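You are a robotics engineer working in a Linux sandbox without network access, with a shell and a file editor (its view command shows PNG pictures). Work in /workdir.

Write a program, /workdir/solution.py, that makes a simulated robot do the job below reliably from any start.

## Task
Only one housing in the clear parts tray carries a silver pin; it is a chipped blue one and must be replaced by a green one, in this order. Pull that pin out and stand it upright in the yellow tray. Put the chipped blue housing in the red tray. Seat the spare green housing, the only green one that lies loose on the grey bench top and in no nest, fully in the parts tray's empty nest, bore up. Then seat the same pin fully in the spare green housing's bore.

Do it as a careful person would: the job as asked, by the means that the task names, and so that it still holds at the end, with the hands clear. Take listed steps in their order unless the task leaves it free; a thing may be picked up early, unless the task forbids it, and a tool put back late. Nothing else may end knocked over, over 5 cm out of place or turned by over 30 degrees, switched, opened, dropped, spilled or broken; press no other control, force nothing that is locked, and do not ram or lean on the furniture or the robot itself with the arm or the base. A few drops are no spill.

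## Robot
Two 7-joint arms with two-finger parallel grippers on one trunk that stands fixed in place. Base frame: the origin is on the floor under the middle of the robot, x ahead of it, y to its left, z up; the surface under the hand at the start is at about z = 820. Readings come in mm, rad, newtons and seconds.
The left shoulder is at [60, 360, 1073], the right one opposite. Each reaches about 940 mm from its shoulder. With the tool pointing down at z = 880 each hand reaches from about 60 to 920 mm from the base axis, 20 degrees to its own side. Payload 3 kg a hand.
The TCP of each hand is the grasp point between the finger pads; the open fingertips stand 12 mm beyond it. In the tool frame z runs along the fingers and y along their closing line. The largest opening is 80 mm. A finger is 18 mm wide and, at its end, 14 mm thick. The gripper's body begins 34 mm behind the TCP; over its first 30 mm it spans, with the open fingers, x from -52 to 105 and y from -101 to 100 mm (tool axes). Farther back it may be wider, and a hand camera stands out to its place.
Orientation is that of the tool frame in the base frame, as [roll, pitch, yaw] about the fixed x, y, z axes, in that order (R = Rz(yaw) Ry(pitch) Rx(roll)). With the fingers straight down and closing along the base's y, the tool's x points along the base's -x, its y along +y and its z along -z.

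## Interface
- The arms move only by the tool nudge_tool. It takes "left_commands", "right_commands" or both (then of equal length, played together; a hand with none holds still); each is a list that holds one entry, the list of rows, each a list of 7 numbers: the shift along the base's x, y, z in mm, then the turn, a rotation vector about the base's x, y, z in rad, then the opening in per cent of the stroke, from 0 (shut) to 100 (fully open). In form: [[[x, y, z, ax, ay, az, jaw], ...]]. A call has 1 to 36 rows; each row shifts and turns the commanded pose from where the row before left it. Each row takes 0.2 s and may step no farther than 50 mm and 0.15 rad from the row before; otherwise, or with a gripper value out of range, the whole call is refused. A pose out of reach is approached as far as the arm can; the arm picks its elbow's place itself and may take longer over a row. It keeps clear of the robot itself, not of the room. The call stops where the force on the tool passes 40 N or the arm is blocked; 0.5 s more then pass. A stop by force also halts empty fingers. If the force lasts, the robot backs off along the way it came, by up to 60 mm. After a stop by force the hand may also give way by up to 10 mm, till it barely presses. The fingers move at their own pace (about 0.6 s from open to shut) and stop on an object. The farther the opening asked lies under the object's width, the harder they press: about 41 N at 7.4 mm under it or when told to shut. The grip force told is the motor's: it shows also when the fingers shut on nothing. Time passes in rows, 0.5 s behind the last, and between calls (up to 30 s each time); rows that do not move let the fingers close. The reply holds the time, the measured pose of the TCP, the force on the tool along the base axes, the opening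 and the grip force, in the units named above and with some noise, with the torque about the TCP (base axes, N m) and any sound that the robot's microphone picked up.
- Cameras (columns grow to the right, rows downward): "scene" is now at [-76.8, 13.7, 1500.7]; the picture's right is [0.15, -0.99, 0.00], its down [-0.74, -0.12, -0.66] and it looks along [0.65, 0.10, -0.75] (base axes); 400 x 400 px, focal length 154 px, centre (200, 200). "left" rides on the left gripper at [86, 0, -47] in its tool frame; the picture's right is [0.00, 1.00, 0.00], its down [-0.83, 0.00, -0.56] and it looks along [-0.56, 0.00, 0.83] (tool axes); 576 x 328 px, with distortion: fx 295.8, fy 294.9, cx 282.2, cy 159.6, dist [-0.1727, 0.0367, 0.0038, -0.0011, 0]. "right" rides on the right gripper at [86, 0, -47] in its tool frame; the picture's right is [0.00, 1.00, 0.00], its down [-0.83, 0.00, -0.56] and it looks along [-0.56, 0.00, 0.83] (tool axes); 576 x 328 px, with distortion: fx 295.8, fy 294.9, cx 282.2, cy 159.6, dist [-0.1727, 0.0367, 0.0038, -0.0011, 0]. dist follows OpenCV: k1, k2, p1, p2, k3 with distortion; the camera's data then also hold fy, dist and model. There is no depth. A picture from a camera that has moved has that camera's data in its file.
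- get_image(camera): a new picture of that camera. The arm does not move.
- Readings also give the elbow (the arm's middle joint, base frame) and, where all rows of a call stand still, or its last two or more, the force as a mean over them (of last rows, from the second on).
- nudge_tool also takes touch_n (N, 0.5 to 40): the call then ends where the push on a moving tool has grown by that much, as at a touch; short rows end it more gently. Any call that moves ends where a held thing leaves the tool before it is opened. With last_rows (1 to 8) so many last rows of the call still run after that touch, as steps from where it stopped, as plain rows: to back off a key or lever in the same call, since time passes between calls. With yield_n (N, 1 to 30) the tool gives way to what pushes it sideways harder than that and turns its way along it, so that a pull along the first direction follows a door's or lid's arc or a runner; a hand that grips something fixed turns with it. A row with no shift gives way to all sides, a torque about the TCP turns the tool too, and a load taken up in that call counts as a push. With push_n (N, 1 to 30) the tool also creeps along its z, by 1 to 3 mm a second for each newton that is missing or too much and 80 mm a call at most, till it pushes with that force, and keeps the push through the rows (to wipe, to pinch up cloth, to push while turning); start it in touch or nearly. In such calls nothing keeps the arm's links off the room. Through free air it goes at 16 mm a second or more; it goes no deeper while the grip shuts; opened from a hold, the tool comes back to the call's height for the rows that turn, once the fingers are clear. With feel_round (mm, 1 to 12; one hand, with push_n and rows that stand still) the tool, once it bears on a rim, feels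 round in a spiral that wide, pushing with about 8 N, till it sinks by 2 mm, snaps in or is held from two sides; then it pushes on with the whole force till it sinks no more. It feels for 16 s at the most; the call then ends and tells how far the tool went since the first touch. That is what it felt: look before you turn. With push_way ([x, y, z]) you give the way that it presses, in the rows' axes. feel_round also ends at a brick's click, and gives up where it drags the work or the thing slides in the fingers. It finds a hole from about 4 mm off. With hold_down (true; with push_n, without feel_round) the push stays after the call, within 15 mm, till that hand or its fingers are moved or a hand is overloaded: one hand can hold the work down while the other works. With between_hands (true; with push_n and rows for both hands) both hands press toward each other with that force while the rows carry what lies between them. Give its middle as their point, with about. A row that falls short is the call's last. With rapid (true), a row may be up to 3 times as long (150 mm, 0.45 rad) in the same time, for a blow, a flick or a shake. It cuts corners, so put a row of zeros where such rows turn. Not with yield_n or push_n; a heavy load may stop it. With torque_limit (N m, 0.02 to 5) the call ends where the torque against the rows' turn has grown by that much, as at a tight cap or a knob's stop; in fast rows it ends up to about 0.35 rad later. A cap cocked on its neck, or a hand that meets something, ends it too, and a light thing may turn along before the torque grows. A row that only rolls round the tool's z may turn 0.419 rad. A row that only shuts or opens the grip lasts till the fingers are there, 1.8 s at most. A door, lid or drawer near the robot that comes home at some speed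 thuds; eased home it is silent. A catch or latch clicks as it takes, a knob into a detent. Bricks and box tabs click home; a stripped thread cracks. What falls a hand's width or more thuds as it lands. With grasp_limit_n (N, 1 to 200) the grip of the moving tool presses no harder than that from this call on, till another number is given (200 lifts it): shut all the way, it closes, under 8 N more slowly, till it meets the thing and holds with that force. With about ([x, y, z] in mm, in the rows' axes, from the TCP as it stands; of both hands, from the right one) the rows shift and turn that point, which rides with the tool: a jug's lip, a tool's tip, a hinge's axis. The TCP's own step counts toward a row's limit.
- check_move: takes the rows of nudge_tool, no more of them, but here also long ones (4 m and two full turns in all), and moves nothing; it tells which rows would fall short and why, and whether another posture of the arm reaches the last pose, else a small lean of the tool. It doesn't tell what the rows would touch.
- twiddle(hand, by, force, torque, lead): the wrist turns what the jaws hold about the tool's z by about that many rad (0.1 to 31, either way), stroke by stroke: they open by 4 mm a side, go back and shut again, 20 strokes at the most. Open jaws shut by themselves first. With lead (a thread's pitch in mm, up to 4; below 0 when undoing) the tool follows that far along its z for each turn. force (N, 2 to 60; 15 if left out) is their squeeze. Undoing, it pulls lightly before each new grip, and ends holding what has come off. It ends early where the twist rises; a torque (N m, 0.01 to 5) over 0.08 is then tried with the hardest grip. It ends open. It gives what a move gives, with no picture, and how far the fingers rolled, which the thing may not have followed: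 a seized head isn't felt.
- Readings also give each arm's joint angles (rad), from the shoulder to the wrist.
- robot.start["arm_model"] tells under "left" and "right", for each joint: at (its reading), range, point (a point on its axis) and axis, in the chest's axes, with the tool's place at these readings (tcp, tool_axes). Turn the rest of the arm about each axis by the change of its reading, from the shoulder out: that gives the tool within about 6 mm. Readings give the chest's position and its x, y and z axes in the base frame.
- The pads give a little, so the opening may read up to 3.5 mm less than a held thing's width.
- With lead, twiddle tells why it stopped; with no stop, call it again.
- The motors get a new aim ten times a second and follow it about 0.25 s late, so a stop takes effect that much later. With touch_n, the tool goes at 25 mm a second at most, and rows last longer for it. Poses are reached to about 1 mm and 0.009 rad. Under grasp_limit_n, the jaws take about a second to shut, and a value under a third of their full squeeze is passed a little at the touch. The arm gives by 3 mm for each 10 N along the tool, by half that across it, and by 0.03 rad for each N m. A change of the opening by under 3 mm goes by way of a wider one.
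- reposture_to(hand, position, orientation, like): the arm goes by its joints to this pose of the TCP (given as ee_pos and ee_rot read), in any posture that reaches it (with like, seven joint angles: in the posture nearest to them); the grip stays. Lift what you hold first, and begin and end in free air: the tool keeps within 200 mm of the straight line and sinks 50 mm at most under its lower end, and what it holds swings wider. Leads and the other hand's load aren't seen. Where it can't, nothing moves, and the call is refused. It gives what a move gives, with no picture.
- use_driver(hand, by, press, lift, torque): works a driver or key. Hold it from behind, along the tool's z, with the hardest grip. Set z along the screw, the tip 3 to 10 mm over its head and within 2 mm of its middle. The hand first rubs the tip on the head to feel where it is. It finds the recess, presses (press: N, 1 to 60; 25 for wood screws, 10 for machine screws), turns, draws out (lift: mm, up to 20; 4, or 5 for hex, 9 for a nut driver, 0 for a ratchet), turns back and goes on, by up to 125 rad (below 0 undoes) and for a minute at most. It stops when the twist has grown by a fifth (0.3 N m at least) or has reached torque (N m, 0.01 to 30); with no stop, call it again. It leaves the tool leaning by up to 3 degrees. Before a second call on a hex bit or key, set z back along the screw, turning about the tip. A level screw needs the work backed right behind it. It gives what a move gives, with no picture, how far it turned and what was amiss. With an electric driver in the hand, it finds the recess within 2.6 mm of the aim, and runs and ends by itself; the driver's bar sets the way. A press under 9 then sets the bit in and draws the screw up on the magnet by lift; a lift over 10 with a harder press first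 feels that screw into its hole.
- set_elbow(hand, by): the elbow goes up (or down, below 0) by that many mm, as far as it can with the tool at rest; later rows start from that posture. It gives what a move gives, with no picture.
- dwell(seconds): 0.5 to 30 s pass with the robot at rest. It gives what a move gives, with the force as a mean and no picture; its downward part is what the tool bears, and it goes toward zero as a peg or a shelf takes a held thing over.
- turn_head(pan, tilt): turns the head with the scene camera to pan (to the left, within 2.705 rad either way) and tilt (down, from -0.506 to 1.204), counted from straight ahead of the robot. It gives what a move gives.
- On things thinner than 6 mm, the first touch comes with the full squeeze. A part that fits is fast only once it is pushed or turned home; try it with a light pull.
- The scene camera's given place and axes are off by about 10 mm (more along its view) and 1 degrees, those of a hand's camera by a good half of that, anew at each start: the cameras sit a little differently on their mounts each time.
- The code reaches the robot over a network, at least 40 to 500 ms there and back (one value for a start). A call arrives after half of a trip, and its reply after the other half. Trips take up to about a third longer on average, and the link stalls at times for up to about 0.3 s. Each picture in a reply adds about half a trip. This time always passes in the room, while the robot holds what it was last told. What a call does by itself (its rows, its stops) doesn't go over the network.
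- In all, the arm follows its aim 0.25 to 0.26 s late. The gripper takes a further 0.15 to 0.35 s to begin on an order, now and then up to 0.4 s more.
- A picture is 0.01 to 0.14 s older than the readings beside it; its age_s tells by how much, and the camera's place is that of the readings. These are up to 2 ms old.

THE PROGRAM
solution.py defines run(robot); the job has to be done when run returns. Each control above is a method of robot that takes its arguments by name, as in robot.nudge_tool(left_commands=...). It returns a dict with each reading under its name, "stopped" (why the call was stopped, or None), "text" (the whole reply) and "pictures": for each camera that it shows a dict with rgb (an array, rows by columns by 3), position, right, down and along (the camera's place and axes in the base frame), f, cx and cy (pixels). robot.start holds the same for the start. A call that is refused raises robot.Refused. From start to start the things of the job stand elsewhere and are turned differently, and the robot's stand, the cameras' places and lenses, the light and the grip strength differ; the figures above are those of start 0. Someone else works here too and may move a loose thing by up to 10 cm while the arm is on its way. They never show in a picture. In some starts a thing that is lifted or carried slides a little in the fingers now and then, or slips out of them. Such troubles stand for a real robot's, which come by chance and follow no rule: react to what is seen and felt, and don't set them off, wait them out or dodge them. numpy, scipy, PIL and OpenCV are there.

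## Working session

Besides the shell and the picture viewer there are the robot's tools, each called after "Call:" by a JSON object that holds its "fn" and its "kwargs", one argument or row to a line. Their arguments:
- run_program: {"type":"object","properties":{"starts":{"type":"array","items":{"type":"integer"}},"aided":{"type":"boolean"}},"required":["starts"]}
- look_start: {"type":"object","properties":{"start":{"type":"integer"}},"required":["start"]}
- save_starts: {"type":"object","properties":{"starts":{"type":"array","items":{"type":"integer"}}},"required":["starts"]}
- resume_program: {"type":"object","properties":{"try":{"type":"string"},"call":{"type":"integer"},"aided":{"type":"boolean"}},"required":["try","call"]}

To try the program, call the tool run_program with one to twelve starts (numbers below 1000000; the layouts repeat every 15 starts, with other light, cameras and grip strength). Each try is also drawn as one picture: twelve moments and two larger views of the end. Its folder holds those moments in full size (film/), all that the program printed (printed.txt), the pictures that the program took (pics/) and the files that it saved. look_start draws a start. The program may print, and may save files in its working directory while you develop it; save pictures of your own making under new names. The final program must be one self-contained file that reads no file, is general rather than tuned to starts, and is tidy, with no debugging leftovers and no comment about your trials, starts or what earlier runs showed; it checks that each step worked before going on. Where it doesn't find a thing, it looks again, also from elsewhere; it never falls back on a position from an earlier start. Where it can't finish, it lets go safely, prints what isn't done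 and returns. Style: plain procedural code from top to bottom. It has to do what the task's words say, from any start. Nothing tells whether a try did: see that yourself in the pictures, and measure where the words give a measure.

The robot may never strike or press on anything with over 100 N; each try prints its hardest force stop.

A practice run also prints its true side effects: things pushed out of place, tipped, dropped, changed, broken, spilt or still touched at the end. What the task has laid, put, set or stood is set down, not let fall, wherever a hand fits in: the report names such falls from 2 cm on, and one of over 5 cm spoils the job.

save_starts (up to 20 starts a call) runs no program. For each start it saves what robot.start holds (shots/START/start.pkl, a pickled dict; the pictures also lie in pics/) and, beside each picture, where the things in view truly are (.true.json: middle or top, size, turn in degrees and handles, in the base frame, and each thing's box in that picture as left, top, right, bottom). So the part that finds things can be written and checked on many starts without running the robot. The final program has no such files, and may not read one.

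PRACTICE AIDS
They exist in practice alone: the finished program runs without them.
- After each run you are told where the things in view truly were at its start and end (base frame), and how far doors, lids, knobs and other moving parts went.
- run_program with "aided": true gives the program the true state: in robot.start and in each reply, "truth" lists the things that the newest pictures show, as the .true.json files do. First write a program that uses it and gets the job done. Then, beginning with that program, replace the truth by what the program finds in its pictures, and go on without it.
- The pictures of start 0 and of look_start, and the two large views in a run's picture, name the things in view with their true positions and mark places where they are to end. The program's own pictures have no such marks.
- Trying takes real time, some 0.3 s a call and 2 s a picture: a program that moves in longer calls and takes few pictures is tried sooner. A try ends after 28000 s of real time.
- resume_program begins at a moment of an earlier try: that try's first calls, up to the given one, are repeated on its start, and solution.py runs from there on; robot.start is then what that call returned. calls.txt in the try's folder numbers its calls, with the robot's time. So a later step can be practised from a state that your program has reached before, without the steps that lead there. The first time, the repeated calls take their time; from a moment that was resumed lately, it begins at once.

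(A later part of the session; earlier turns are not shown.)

View /tmp/a.png

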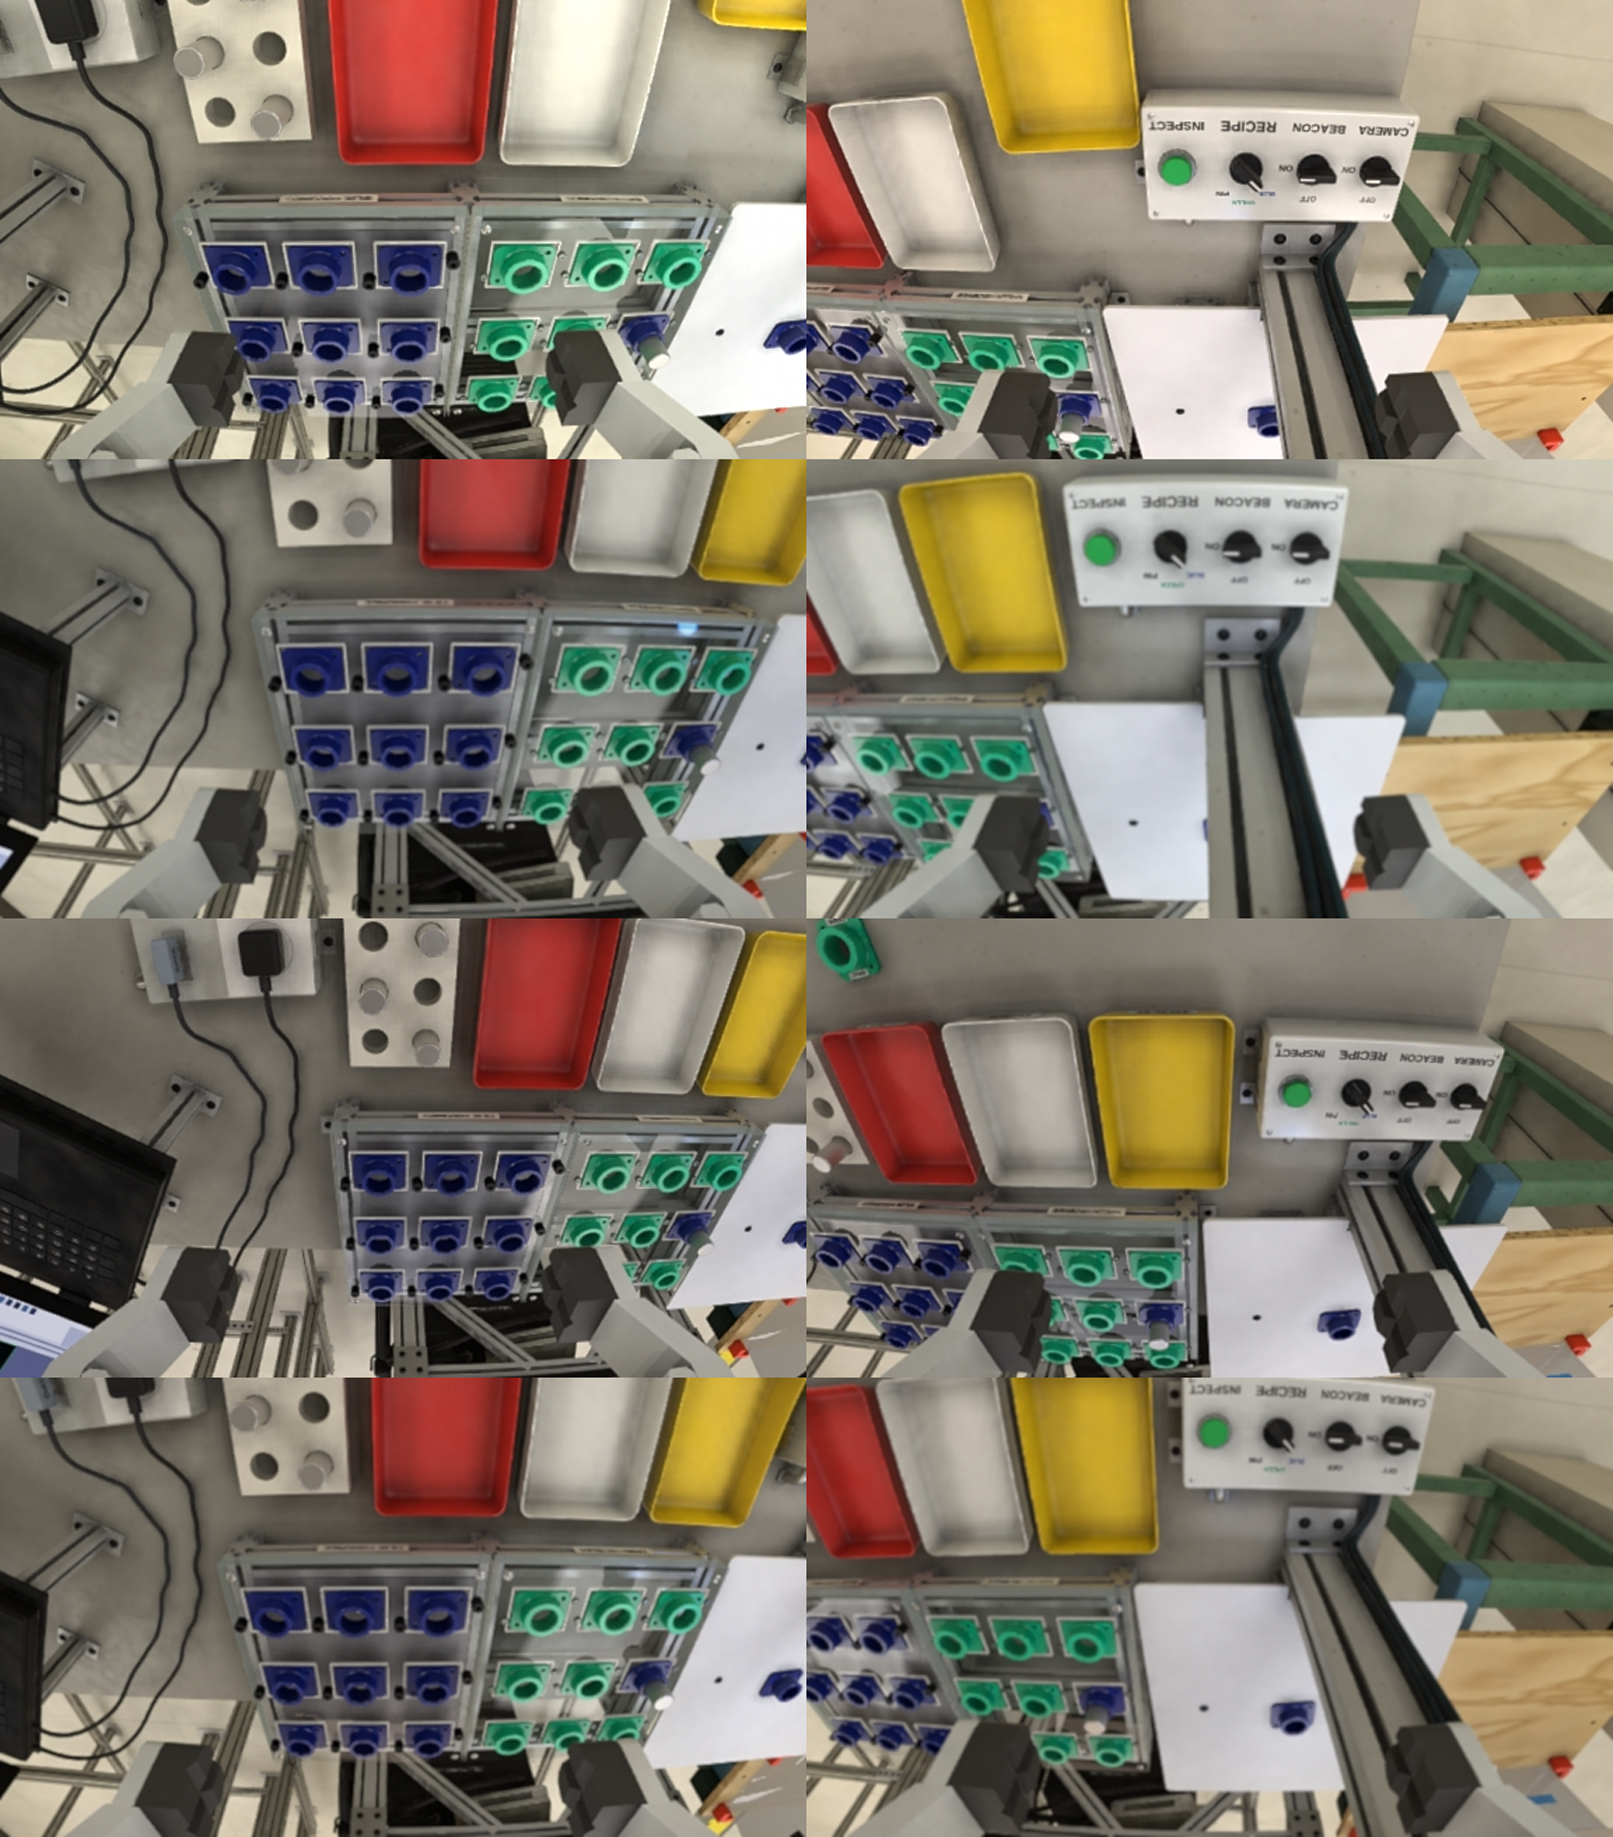

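View /tmp/b.png

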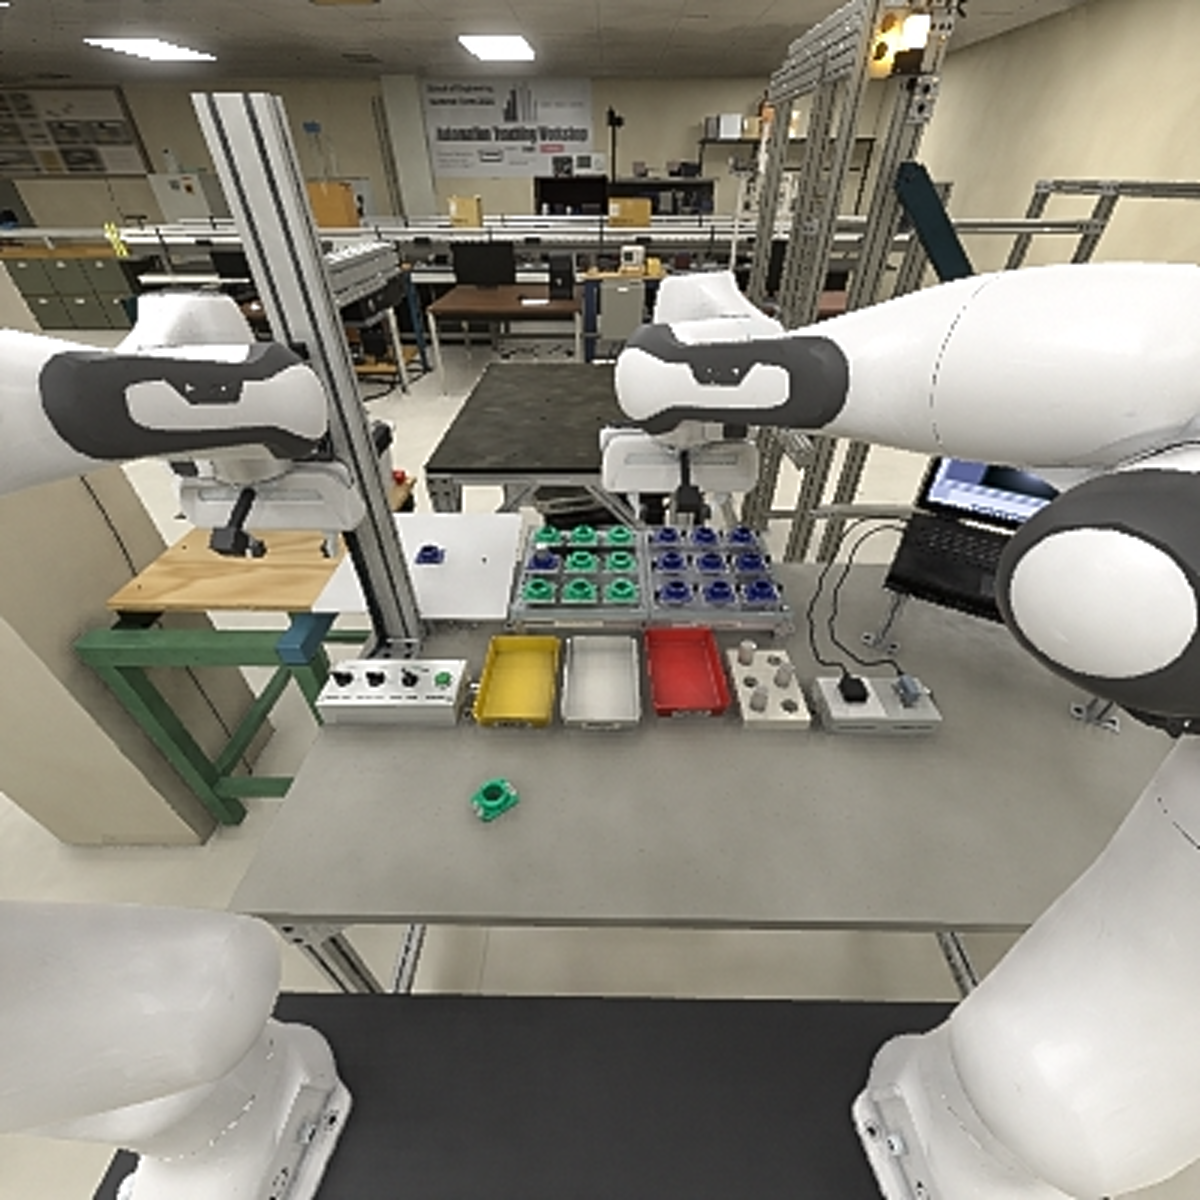

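```bash
mkdir -p /workdir/dev; cd /workdir/dev; cat > kin.py <<'E'
import numpy as np,pickle
from scipy.spatial.transform import Rotation as Rot
D=pickle.load(open('/workdir/shots/0/start.pkl','rb'))
CH=np.array([0,0,1073.])
def rv(a,t):
    K=np.array([[0,-a[2],a[1]],[a[2],0,-a[0]],[-a[1],a[0],0]]);return np.eye(3)+np.sin(t)*K+(1-np.cos(t))*K@K
def fk(h,q):
    m=D['arm_model'][h];R=np.eye(3);t=np.zeros(3);P=[];A=[]
    for i in range(7):
        a=np.array(m['axis'][i]);a=a/np.linalg.norm(a);p=np.array(m['point'][i])
        P.append(R@p+t+CH);A.append(R@a)
        Ri=rv(a,q[i]-m['at'][i]);t=t+R@(p-Ri@p);R=R@Ri
    return R@m['tcp']+t+CH,R@np.array(m['tool_axes']).T,np.array(P),np.array(A)
def ik(h,p,R,q0,n=150):
    m=D['arm_model'][h];lo,hi=np.array(m['range']).T;q=np.array(q0,float)
    for _ in range(n):
        t,Rt,P,A=fk(h,q);e=np.r_[(p-t)/300,Rot.from_matrix(R@Rt.T).as_rotvec()]
        if np.abs(e).max()<1e-4:break
        J=np.vstack([np.cross(A,t-P).T/300,A.T])
        dq=J.T@np.linalg.solve(J@J.T+1e-3*np.eye(6),e);dq*=min(1,.2/np.abs(dq).max())
        q=np.clip(q+dq,lo,hi)
    return q,np.abs(e).max()<2e-3
def tool(psi,th):
    "camera side towards heading psi, fingers leaning th towards it"
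    u=np.array([np.cos(psi),np.sin(psi),0]);z=np.array([0,0,1.])
    Z=np.sin(th)*u-np.cos(th)*z;X=np.cos(th)*u+np.sin(th)*z
    return np.column_stack([X,np.cross(Z,X),Z])
if __name__=='__main__':
    np.set_printoptions(precision=2,suppress=True,linewidth=150)
    for h,y in (('left',179),('left',129),('left',79),('left',29),('left',-21),('right',-71),('right',-21)):
        sy=360 if h=='left' else -360
        rad=np.arctan2(y-sy,811)
        for th in (20,25,30,35):
            out=[]
            for d in (-30,-15,0,15,30):
                r=''
                for z in (910,980):
                    R=tool(rad+np.radians(d),np.radians(th));p=np.array([871,y,z])
                    q,ok=ik(h,p,R,[.2,.8,0,1.2,0,2,-2.9])
                    r+=('%.2f'%q[3] if ok else ' -- ')+'/'
                out.append(r)
            print(h,y,int(np.degrees(rad)),th,out)
    print(q)
E
python3 kin.py
```

```text
left 179 -12 20 ['1.08/1.04/', '1.14/1.10/', '1.16/1.12/', '1.14/1.10/', '1.08/1.04/']
left 179 -12 25 ['1.18/1.15/', '1.24/1.22/', '1.26/1.24/', '1.24/1.22/', '1.18/1.16/']
left 179 -12 30 ['1.26/1.25/', '1.33/1.32/', '1.34/1.34/', '1.32/1.32/', '1.26/1.25/']
left 179 -12 35 ['1.32/1.32/', '1.39/1.39/', '1.41/1.42/', '1.39/1.39/', '1.32/1.32/']
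left 129 -15 20 ['0.95/0.90/', '1.02/0.98/', '1.04/1.01/', '1.02/0.98/', '0.95/0.90/']
left 129 -15 25 ['1.07/1.04/', '1.15/1.12/', '1.17/1.15/', '1.14/1.12/', '1.07/1.05/']
left 129 -15 30 ['1.16/1.15/', '1.24/1.23/', '1.26/1.25/', '1.24/1.23/', '1.17/1.15/']
left 129 -15 35 ['1.23/1.23/', '1.31/1.31/', '1.33/1.34/', '1.31/1.31/', '1.24/1.23/']
left 79 -19 20 ['0.71/0.60/', '0.84/0.78/', '0.87/0.82/', '0.84/0.78/', '0.72/0.61/']
left 79 -19 25 ['0.91/0.87/', '1.00/0.98/', '1.03/1.01/', '1.00/0.98/', '0.91/0.87/']
left 79 -19 30 ['1.03/1.01/', '1.12/1.11/', '1.14/1.13/', '1.11/1.11/', '1.03/1.02/']
left 79 -19 35 ['1.11/1.11/', '1.20/1.21/', '1.22/1.23/', '1.20/1.20/', '1.12/1.11/']
left 29 -22 20 [' -- / -- /', ' -- / -- /', ' -- / -- /', ' -- / -- /', ' -- / -- /']
left 29 -22 25 [' -- / -- /', '0.77/0.72/', '0.81/0.77/', '0.76/0.72/', '0.51/ -- /']
left 29 -22 30 ['0.80/0.78/', '0.94/0.93/', '0.97/0.96/', '0.94/0.92/', '0.82/0.79/']
left 29 -22 35 ['0.93/0.93/', '1.05/1.05/', '1.07/1.08/', '1.04/1.05/', '0.94/0.94/']
left -21 -25 20 [' -- / -- /', ' -- / -- /', ' -- / -- /', ' -- / -- /', ' -- / -- /']
left -21 -25 25 [' -- / -- /', ' -- / -- /', ' -- / -- /', ' -- / -- /', ' -- / -- /']
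left -21 -25 30 [' -- / -- /', '0.47/ -- /', '0.63/0.61/', '0.47/ -- /', ' -- / -- /']
left -21 -25 35 [' -- / -- /', '0.80/0.81/', '0.84/0.86/', '0.79/0.80/', '0.53/0.51/']
right -71 19 20 ['0.65/0.47/', '0.80/0.73/', '0.83/0.77/', '0.80/0.73/', '0.64/ -- /']
right -71 19 25 ['0.88/0.84/', '0.97/0.95/', '1.00/0.98/', '0.98/0.95/', '0.87/0.83/']
right -71 19 30 ['1.00/0.99/', '1.09/1.08/', '1.12/1.11/', '1.09/1.08/', '1.00/0.98/']
right -71 19 35 ['1.09/1.09/', '1.18/1.18/', '1.20/1.21/', '1.18/1.18/', '1.09/1.09/']
right -21 22 20 [' -- / -- /', ' -- / -- /', ' -- / -- /', ' -- / -- /', ' -- / -- /']
right -21 22 25 [' -- / -- /', '0.70/0.63/', '0.76/0.71/', '0.70/0.64/', ' -- / -- /']
right -21 22 30 ['0.76/0.73/', '0.90/0.89/', '0.93/0.93/', '0.90/0.89/', '0.75/0.72/']
right -21 22 35 ['0.90/0.90/', '1.01/1.02/', '1.05/1.05/', '1.02/1.02/', '0.89/0.90/']
[-0.    1.15  0.74  0.9  -0.4   0.74 -3.65]
```

```bash
cd /workdir; cat > dev/base.py <<'E'
import numpy as np, cv2, pickle
from scipy.spatial.transform import Rotation as Rot
S={}
def tool(psi,th):
    u=np.array([np.cos(psi),np.sin(psi),0]);z=np.array([0,0,1.])
    Z=np.sin(th)*u-np.cos(th)*z;X=np.cos(th)*u+np.sin(th)*z
    return np.column_stack([X,np.cross(Z,X),Z])
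def pose(h):
    r=S['r'];return np.array(r[h+'_ee_pos']),Rot.from_euler('xyz',r[h+'_ee_rot']).as_matrix()
def go(robot,h,p,R,jaw=100,step=40,**kw):
    p0,R0=pose(h);d=np.array(p,float)-p0;w=Rot.from_matrix(R@R0.T).as_rotvec()
    n=int(max(1,np.ceil(np.linalg.norm(d)/step),np.ceil(np.linalg.norm(w)/.14)))
    rows=[[*(d/n),*(w/n),jaw]]*n
    rows=[[float(x) for x in r] for r in rows]
    r=robot.nudge_tool(**{h+'_commands':[rows]},**kw);S['r']=r
    p1,R1=pose(h)
    print('go',h,np.round(p,1),'err',np.round(p1-p,1),np.round(Rot.from_matrix(R1@R.T).as_rotvec(),3),r['stopped'],r[h+'_joint angles'],r[h+'_contact_force'],r[h+'_gripper_width'],r['clock'],list(r['pictures']))
    return r
def snap(robot,cam,name):
    r=robot.get_image(camera=cam);S['r']=r
    pickle.dump(dict(r),open(name+'.pkl','wb'));return r
E
cat dev/base.py > solution.py; cat >> solution.py <<'E'
def run(robot):
    S['r']=robot.start
    rad=np.radians
    go(robot,'left',[450,170,1080],tool(np.pi,0))
    r=go(robot,'right',[450,-120,1060],tool(rad(-90),0))
    print(r['text']); print(r.keys())
    go(robot,'right',[450,-90,1120],tool(rad(-90),rad(-56)))
    snap(robot,'right','side1')
    go(robot,'left',[450,190,1080],tool(rad(90),0))
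    snap(robot,'right','side2')
    go(robot,'left',[450,170,1080],tool(rad(0),0))
    snap(robot,'right','side3')
    go(robot,'right',[450,-300,1120],tool(rad(-90),0))
    go(robot,'left',[600,130,1100],tool(rad(-15),rad(28)))
    snap(robot,'left','v1')
    go(robot,'left',[800,140,1080],tool(rad(-15),rad(28)))
    snap(robot,'left','v2')
    go(robot,'left',[850,135,1000],tool(rad(-15),rad(28)))
    snap(robot,'left','v3')
    go(robot,'left',[871,129,960],tool(rad(-15),rad(28)))
    snap(robot,'left','v4')
    snap(robot,'scene','s4')
    go(robot,'left',[871,129,1000],tool(rad(-15),rad(28)))
    go(robot,'left',[500,130,1050],tool(rad(-15),rad(20)))
    go(robot,'left',[350,95,900],tool(rad(-15),rad(0)))
    snap(robot,'left','v5')
    go(robot,'left',[378,95,860],tool(rad(-15),rad(0)))
    r=snap(robot,'left','v6')
    print(r['text']); print(r['truth'])
E
```

```text
(no output)
```

Call:
{"fn": "run_program", "kwargs": {
  "starts": [2],
  "aided": true
}}

```text
start 2: the program crashed; ended at 8 s after 4 calls; force stops 0; side effects: none; picture: runs/002_start2/film.png
truly, at the start (base frame, mm): short aluminium pin middle [871.0, 129.0, 911.0], turned -90.0 degrees; hold tray top [590.0, 145.0, 822.0], turned -90.0 degrees; chipped bearing housing middle [871.0, 129.0, 898.0], turned -90.0 degrees; reject tray middle [590.0, -135.0, 837.0], turned -90.0 degrees; spare bearing housing middle [378.0, 95.0, 830.0], turned -67.0 degrees; middle left green nest top [871.0, 129.0, 887.0], turned -90.0 degrees; bore top [378.0, 95.0, 820.0], turned -47.0 degrees; recipe dial middle [555.0, 317.0, 880.0], turned to -45.0 degrees (shut -45.0, open 45.0); beacon switch middle [555.0, 372.0, 880.0], turned to 90.0 degrees (shut 0.0, open 90.0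); inspect button middle [555.0, 262.0, 880.0], slid to -0.0 (shut 0.0, open 4.0); camera switch middle [555.0, 425.0, 880.0], turned to 90.0 degrees (shut 0.0, open 90.0); bearing housing middle [772.0, -218.0, 898.0], turned -90.0 degrees; bearing housing middle [772.0, -136.0, 898.0], turned -91.0 degrees; bearing housing middle [772.0, -298.0, 898.0], turned -90.0 degrees; aluminium pin middle [637.0, -249.0, 853.0], turned -90.0 degrees; aluminium pin middle [585.0, -301.0, 853.0], turned -90.0 degrees
truly, at the end (base frame, mm): short aluminium pin middle [871.0, 129.0, 911.0], turned -90.0 degrees; hold tray top [590.0, 145.0, 822.0], turned -90.0 degrees; chipped bearing housing middle [871.0, 129.0, 898.0], turned -90.0 degrees; reject tray middle [590.0, -135.0, 837.0], turned -90.0 degrees; spare bearing housing middle [378.0, 95.0, 830.0], turned -67.0 degrees; bore top [378.0, 95.0, 820.0], turned -47.0 degrees; inspect button middle [555.0, 262.0, 880.0], slid to -0.0 (shut 0.0, open 4.0); recipe dial middle [555.0, 317.0, 880.0], turned to -45.0 degrees (shut -45.0, open 45.0); hold tray middle [590.0, 145.0, 837.0], turned -90.0 degrees; beacon switch middle [555.0, 372.0, 880.0], turned to 90.0 degrees (shut 0.0, open 90.0); aluminium pin middle [533.0, -249.0, 853.0], turned -90.0 degrees; pass tray middle [590.0, 5.0, 837.0], turned -90.0 degrees; camera switch middle [555.0, 425.0, 880.0], turned to 90.0 degrees (shut 0.0, open 90.0); aluminium pin middle [637.0, -249.0, 853.0], turned -90.0 degrees; aluminium pin middle [585.0, -301.0, 853.0], turned -90.0 degrees; pin block middle [585.0, -275.0, 832.0], turned 0.0 degrees
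truly, parts that move: recipe dial turns from -45 (shut) to 45 (open) degrees: -45 at the start, -45 to -45 on the way, -45 at the end; beacon switch turns from 0 (shut) to 90 (open) degrees: 90 at the start, 90 to 90 on the way, 90 at the end; inspect button slides from 0 (shut) to 4 (open) mm: -0 at the start, -0 to -0 on the way, -0 at the end; camera switch turns from 0 (shut) to 90 (open) degrees: 90 at the start, 90 to 90 on the way, 90 at the end
go left [ 450  170 1080] err [ 0.3 -1.6  0. ] [0.002 0.    0.   ] None [0.225, -0.356, 0.215, 2.417, 0.084, 1.075, 0.387] [0.5, 0.5, 0.2] 79.9 2.1 []
go right [ 450 -120 1060] err [-0.2 -0.2  0.3] [ 0.    -0.004  0.004] None [0.361, -0.262, 0.183, 2.384, 0.054, 1.014, -1.065] [0.2, 0.1, -0.1] 80.2 5.4 []
clock: 5.4
left_ee_pos: [450.5, 168.9, 1079.8]
left_ee_rot: [-3.142, 0.0, 3.142]
left_contact_force: [0.5, -0.3, 0.4]
left_wrist_torque: [0.0, 0.02, 0.0]
left_gripper_width: 79.9
left_grasp_force: 0.1
left_joint angles: [0.225, -0.356, 0.213, 2.416, 0.084, 1.075, 0.386]
left_elbow: [21.3, 352.0, 1397.9]
right_ee_pos: [449.8, -120.2, 1060.3]
right_ee_rot: [-3.138, 0.0, -1.567]
right_contact_force: [0.2, 0.1, -0.1]
right_wrist_torque: [0.0, 0.0, -0.02]
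right_gripper_width: 80.2
right_grasp_force: 0.0
right_joint angles: [0.361, -0.262, 0.183, 2.384, 0.054, 1.014, -1.065]
right_elbow: [50.2, -343.6, 1399.0]
right joints allow a turn about the tool's z of: [3.84, -2.618]
chest position: [0.3, -0.2, 1072.9]
chest axes: [[1.0, 0.0, -0.0001], [0.0, 1.0, 0.0001], [0.0001, -0.0001, 1.0]]
head pan, tilt: [0.15, 0.749]
dict_keys(['stopped', 'text', 'clock', 'left_ee_pos', 'left_ee_rot', 'left_contact_force', 'left_wrist_torque', 'left_gripper_width', 'left_grasp_force', 'left_joint angles', 'left_elbow', 'right_ee_pos', 'right_ee_rot', 'right_contact_force', 'right_wrist_torque', 'right_gripper_width', 'right_grasp_force', 'right_joint angles', 'right_elbow', "right joints allow a turn about the tool's z of", 'chest position', 'chest axes', 'head pan, tilt', 'truth', 'pictures'])
go right [ 450  -90 1120] err [ 1.1  0.1 -0.1] [ 0.001  0.008 -0.001] None [0.59, -0.386, -0.209, 2.52, 1.121, 0.929, -1.874] [0.2, -1.0, -0.7] 80.2 7.8 []
Traceback (most recent call last):
  File "solution.py", line 30, in run
    go(robot,'left',[450,190,1080],tool(rad(90),0))
    ~~^^^^^^^^^^^^^^^^^^^^^^^^^^^^^^^^^^^^^^^^^^^^^
  File "solution.py", line 11, in go
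    p0,R0=pose(h);d=np.array(p,float)-p0;w=Rot.from_matrix(R@R0.T).as_rotvec()
          ~~~~^^^
  File "solution.py", line 9, in pose
    r=S['r'];return np.array(r[h+'_ee_pos']),Rot.from_euler('xyz',r[h+'_ee_rot']).as_matrix()
                             ~^^^^^^^^^^^^^
KeyError: 'left_ee_pos'
```

```bash
cd /workdir; sed -i "s/r=robot.get_image(camera=cam);S\['r'\]=r/r=robot.get_image(camera=cam);r=dict(r,last={k:v for k,v in S['r'].items() if k not in ('pictures','truth')})/" dev/base.py solution.py; ls runs/002_start2 runs/002_start2/*/; cat runs/002_start2/calls.txt | cut -c1-300
```

```text
runs/002_start2:
calls.txt
film
film.png
pics
printed.txt
side1.pkl
solution.py

runs/002_start2/film/:
00_0s.png
01_0s.png
02_0s.png
03_6s.png
04_6s.png
05_6s.png
06_6s.png
07_6s.png
08_6s.png
09_8s.png
10_8s.png
11_8s.png

runs/002_start2/pics/:
000_left.json
000_left.png
000_right.json
000_right.png
000_scene.json
000_scene.png
005_right.json
005_right.png
1 2.1 s nudge_tool
2 5.4 s nudge_tool
3 7.8 s nudge_tool
4 8.1 s get_image
```

Call:
{"fn": "run_program", "kwargs": {
  "starts": [2],
  "aided": true
}}

```text
start 2: the program ran to its end; ended at 36 s after 24 calls; force stops 0; side effects: none; picture: runs/003_start2/film.png
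truly, at the start (base frame, mm): short aluminium pin middle [871.0, 129.0, 911.0], turned -90.0 degrees; hold tray top [590.0, 145.0, 822.0], turned -90.0 degrees; chipped bearing housing middle [871.0, 129.0, 898.0], turned -90.0 degrees; reject tray middle [590.0, -135.0, 837.0], turned -90.0 degrees; spare bearing housing middle [378.0, 95.0, 830.0], turned -67.0 degrees; middle left green nest top [871.0, 129.0, 887.0], turned -90.0 degrees; bore top [378.0, 95.0, 820.0], turned -47.0 degrees; recipe dial middle [555.0, 317.0, 880.0], turned to -45.0 degrees (shut -45.0, open 45.0); beacon switch middle [555.0, 372.0, 880.0], turned to 90.0 degrees (shut 0.0, open 90.0); inspect button middle [555.0, 262.0, 880.0], slid to -0.0 (shut 0.0, open 4.0); camera switch middle [555.0, 425.0, 880.0], turned to 90.0 degrees (shut 0.0, open 90.0); bearing housing middle [772.0, -218.0, 898.0], turned -90.0 degrees; bearing housing middle [772.0, -136.0, 898.0], turned -91.0 degrees; bearing housing middle [772.0, -298.0, 898.0], turned -90.0 degrees; aluminium pin middle [637.0, -249.0, 853.0], turned -90.0 degrees; aluminium pin middle [585.0, -301.0, 853.0], turned -90.0 degrees
truly, at the end (base frame, mm): short aluminium pin middle [871.0, 129.0, 911.0], turned -90.0 degrees; hold tray top [590.0, 145.0, 822.0], turned -90.0 degrees; chipped bearing housing middle [871.0, 129.0, 898.0], turned -90.0 degrees; reject tray middle [590.0, -135.0, 837.0], turned -90.0 degrees; spare bearing housing middle [378.0, 95.0, 830.0], turned -67.0 degrees; middle left green nest top [871.0, 129.0, 887.0], turned -90.0 degrees; bore top [378.0, 95.0, 820.0], turned -47.0 degrees; hold tray middle [590.0, 145.0, 837.0], turned -90.0 degrees; pass tray middle [590.0, 5.0, 837.0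], turned -90.0 degrees; inspect button middle [555.0, 262.0, 880.0], slid to -0.0 (shut 0.0, open 4.0); laptop power plug middle [540.0, -397.0, 865.0], turned 90.0 degrees; recipe dial middle [555.0, 317.0, 880.0], turned to -45.0 degrees (shut -45.0, open 45.0); aluminium pin middle [533.0, -249.0, 853.0], turned -90.0 degrees; aluminium pin middle [585.0, -301.0, 853.0], turned -90.0 degrees; camera data plug middle [540.0, -483.0, 877.0], turned 90.0 degrees; pin block middle [585.0, -275.0, 832.0], turned 0.0 degrees
truly, parts that move: recipe dial turns from -45 (shut) to 45 (open) degrees: -45 at the start, -45 to -45 on the way, -45 at the end; beacon switch turns from 0 (shut) to 90 (open) degrees: 90 at the start, 90 to 90 on the way, 90 at the end; inspect button slides from 0 (shut) to 4 (open) mm: -0 at the start, -0 to -0 on the way, -0 at the end; camera switch turns from 0 (shut) to 90 (open) degrees: 90 at the start, 90 to 90 on the way, 90 at the end
8, -0.126, -0.182, 2.735, -0.051, 0.534, -2.621] [-0.4, 0.1, 0.0] 79.9 33.9 []
go left [378  95 860] err [0.6 1.8 0.2] [-0.002  0.006 -0.001] None [0.899, 0.042, -0.204, 2.684, 0.035, 0.419, -2.744] [0.5, 0.4, 0.6] 79.9 35.8 []
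taken
[{'name': 'short aluminium pin', 'centre': [871.0, 129.0, 911.0], 'size': [25.0, 25.0, 48.0], 'yaw': -90.0, 'tilt': 0, 'foot_top_z': [887.0, 935.0]}, {'name': 'hold tray', 'top': [590.0, 145.0, 822.0], 'size': [103.0, 168.0], 'yaw': -90.0}, {'name': 'chipped bearing housing', 'centre': [871.0, 129.0, 898.0], 'size': [58.0, 48.0, 23.0], 'yaw': -90.0, 'tilt': 0, 'foot_top_z': [887.0, 910.0]}, {'name': 'reject tray', 'centre': [590.0, -135.0, 837.0], 'size': [125.0, 190.0, 35.0], 'yaw': -90.0, 'tilt': 0, 'foot_top_z': [820.0, 855.0]}, {'name': 'spare bearing housing', 'centre': [378.0, 95.0, 830.0], 'size': [58.0, 48.0, 20.0], 'yaw': -67.0, 'tilt': 0, 'foot_top_z': [820.0, 840.0]}, {'name': 'middle left green nest', 'top': [871.0, 129.0, 887.0], 'size': [62.0, 52.0], 'yaw': -90.0}, {'name': 'bore', 'top': [378.0, 95.0, 820.0], 'size': [27.0, 27.0], 'yaw': -47.0}, {'name': 'hold tray', 'centre': [590.0, 145.0, 837.0], 'size': [125.0, 190.0, 35.0], 'yaw': -90.0, 'tilt': 0, 'foot_top_z': [820.0, 855.0]}, {'name': 'pass tray', 'centre': [590.0, 5.0, 837.0], 'size': [125.0, 190.0, 35.0], 'yaw': -90.0, 'tilt': 0, 'foot_top_z': [820.0, 855.0]}, {'name': 'inspect button', 'centre': [555.0, 262.0, 880.0], 'handles': [[555.0, 262.0, 884.0]], 'moves': 'slides', 'axis': [0.0, 0.0, -1.0], 'now': -0.0, 'shut_open': [0.0, 4.0]}, {'name': 'laptop power plug', 'centre': [540.0, -397.0, 865.0], 'size': [36.0, 40.0, 43.0], 'yaw': 90.0, 'tilt': 0, 'foot_top_z': [843.0, 886.0]}, {'name': 'recipe dial', 'centre': [555.0, 317.0, 880.0], 'handles': [[555.0, 317.0, 885.0]], 'moves': 'turns', 'axis': [0.0, 0.0, -1.0], 'pivot': [555.0, 317.0, 872.0], 'now': -45.0, 'shut_open': [-45.0, 45.0]}, {'name': 'aluminium pin', 'centre': [533.0, -249.0, 853.0], 'size': [25.0, 25.0, 57.0], 'yaw': -90.0, 'tilt':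 0, 'foot_top_z': [825.0, 882.0]}, {'name': 'aluminium pin', 'centre': [585.0, -301.0, 853.0], 'size': [25.0, 25.0, 57.0], 'yaw': -90.0, 'tilt': 0, 'foot_top_z': [825.0, 882.0]}, {'name': 'camera data plug', 'centre': [540.0, -483.0, 877.0], 'size': [16.0, 40.0, 29.0], 'yaw': 90.0, 'tilt': 0, 'foot_top_z': [862.0, 891.0]}, {'name': 'pin block', 'centre': [585.0, -275.0, 832.0], 'size': [160.0, 105.0, 24.0], 'yaw': 0.0, 'tilt': 0, 'foot_top_z': [820.0, 844.0]}]
```

```bash
cd /workdir; grep '^go' runs/003_start2/printed.txt | cut -c1-220; cat > dev/mont.py <<'E'
import sys,pickle,cv2,numpy as np
def load(f):
    if f.endswith('.pkl'):
        d=pickle.load(open(f,'rb'));return list(d['pictures'].values())[0]['rgb'][...,::-1]
    return cv2.imread(f)
cols=int(sys.argv[1]);sc=float(sys.argv[2]);fs=sys.argv[3:]
ims=[cv2.resize(load(f),None,fx=sc,fy=sc,interpolation=cv2.INTER_CUBIC if sc>1 else cv2.INTER_AREA) for f in fs]
H=max(i.shape[0] for i in ims);W=max(i.shape[1] for i in ims)
rows=(len(ims)+cols-1)//cols;M=np.zeros((rows*H,cols*W,3),np.uint8)
for k,i in enumerate(ims):
    i=i.copy();cv2.putText(i,'/'.join(fs[k].split('/')[-3:]).replace('/pics','').replace('runs/',''),(3,14),0,.45,(0,255,255),1)
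    M[k//cols*H:k//cols*H+i.shape[0],k%cols*W:k%cols*W+i.shape[1]]=i
cv2.imwrite('/tmp/a.png',M)
E
cd runs/003_start2; python3 ../../dev/mont.py 2 1.4 side1.pkl side2.pkl side3.pkl v1.pkl v2.pkl v3.pkl v4.pkl v5.pkl
```

```text
go left [ 450  170 1080] err [ 0.5 -1.3  0.2] [0.002 0.    0.   ] None [0.225, -0.356, 0.216, 2.416, 0.082, 1.075, 0.389] [0.4, 0.7, 0.2] 79.9 2.0 []
go right [ 450 -120 1060] err [-0.8  0.4  0.4] [-0.    -0.002 -0.   ] None [0.361, -0.262, 0.185, 2.384, 0.056, 1.014, -1.059] [0.5, 0.3, 1.1] 80.2 5.2 []
go right [ 450  -90 1120] err [ 1.6 -0.7 -0.7] [ 0.002 -0.005  0.004] None [0.59, -0.386, -0.211, 2.522, 1.124, 0.925, -1.892] [-0.1, -0.9, -0.7] 80.2 7.6 []
go left [ 450  190 1080] err [-0.1  1.2  0.1] [ 0.     0.002 -0.007] None [0.438, -0.377, -0.03, 2.443, -0.01, 1.077, -1.161] [-0.8, 0.2, -0.5] 79.9 11.3 []
go left [ 450  170 1080] err [ 0.2 -1.3  0.2] [-0.004 -0.     0.005] None [0.684, -0.358, -0.215, 2.417, -0.082, 1.073, -2.615] [0.0, -0.5, 0.9] 79.9 15.3 []
go right [ 450 -300 1120] err [-0.5  0.2  1.9] [ 0.007 -0.    -0.005] None [0.19, -0.51, -0.035, 2.445, -0.01, 1.206, -1.401] [-0.3, -0.5, 0.7] 80.2 18.2 []
go left [ 600  130 1100] err [0.9 0.8 0.2] [-0.002  0.005  0.   ] None [0.674, -0.098, -0.265, 2.272, -0.19, 0.49, -2.854] [0.1, -0.4, 1.0] 79.9 19.8 []
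go left [ 800  140 1080] err [ 0.  -0.6  0.4] [ 0. -0. -0.] None [0.517, 0.483, -0.269, 1.557, 0.175, 0.63, -3.211] [-0.8, 0.1, 1.1] 79.9 22.4 []
go left [ 850  135 1000] err [0.5 1.1 2.1] [ 0.    -0.001  0.   ] None [0.433, 0.731, -0.206, 1.351, 0.206, 0.585, -3.236] [0.6, 0.1, 0.2] 79.9 24.5 []
go left [871 129 960] err [-1.2 -0.3 -2.5] [ 0.001 -0.004  0.001] None [0.407, 0.866, -0.182, 1.232, 0.202, 0.567, -3.224] [-1.5, -0.1, -0.6] 79.9 26.4 []
go left [ 871  129 1000] err [ 0.   0.2 -2.1] [ 0.001 -0.002  0.001] None [0.426, 0.826, -0.216, 1.201, 0.22, 0.646, -3.231] [0.0, -0.3, 0.2] 79.9 28.7 []
go left [ 500  130 1050] err [-1.4  0.4  2.9] [-0.002 -0.004  0.002] None [0.757, -0.281, -0.269, 2.527, -0.288, 0.559, -2.695] [-0.1, 0.2, -0.7] 79.9 31.8 []
go left [350  95 900] err [ 0.7 -2.6 -0.4] [ 0.004  0.    -0.   ] None [0.918, -0.126, -0.182, 2.735, -0.051, 0.534, -2.621] [-0.4, 0.1, 0.0] 79.9 33.9 []
go left [378  95 860] err [0.6 1.8 0.2] [-0.002  0.006 -0.001] None [0.899, 0.042, -0.204, 2.684, 0.035, 0.419, -2.744] [0.5, 0.4, 0.6] 79.9 35.8 []
```

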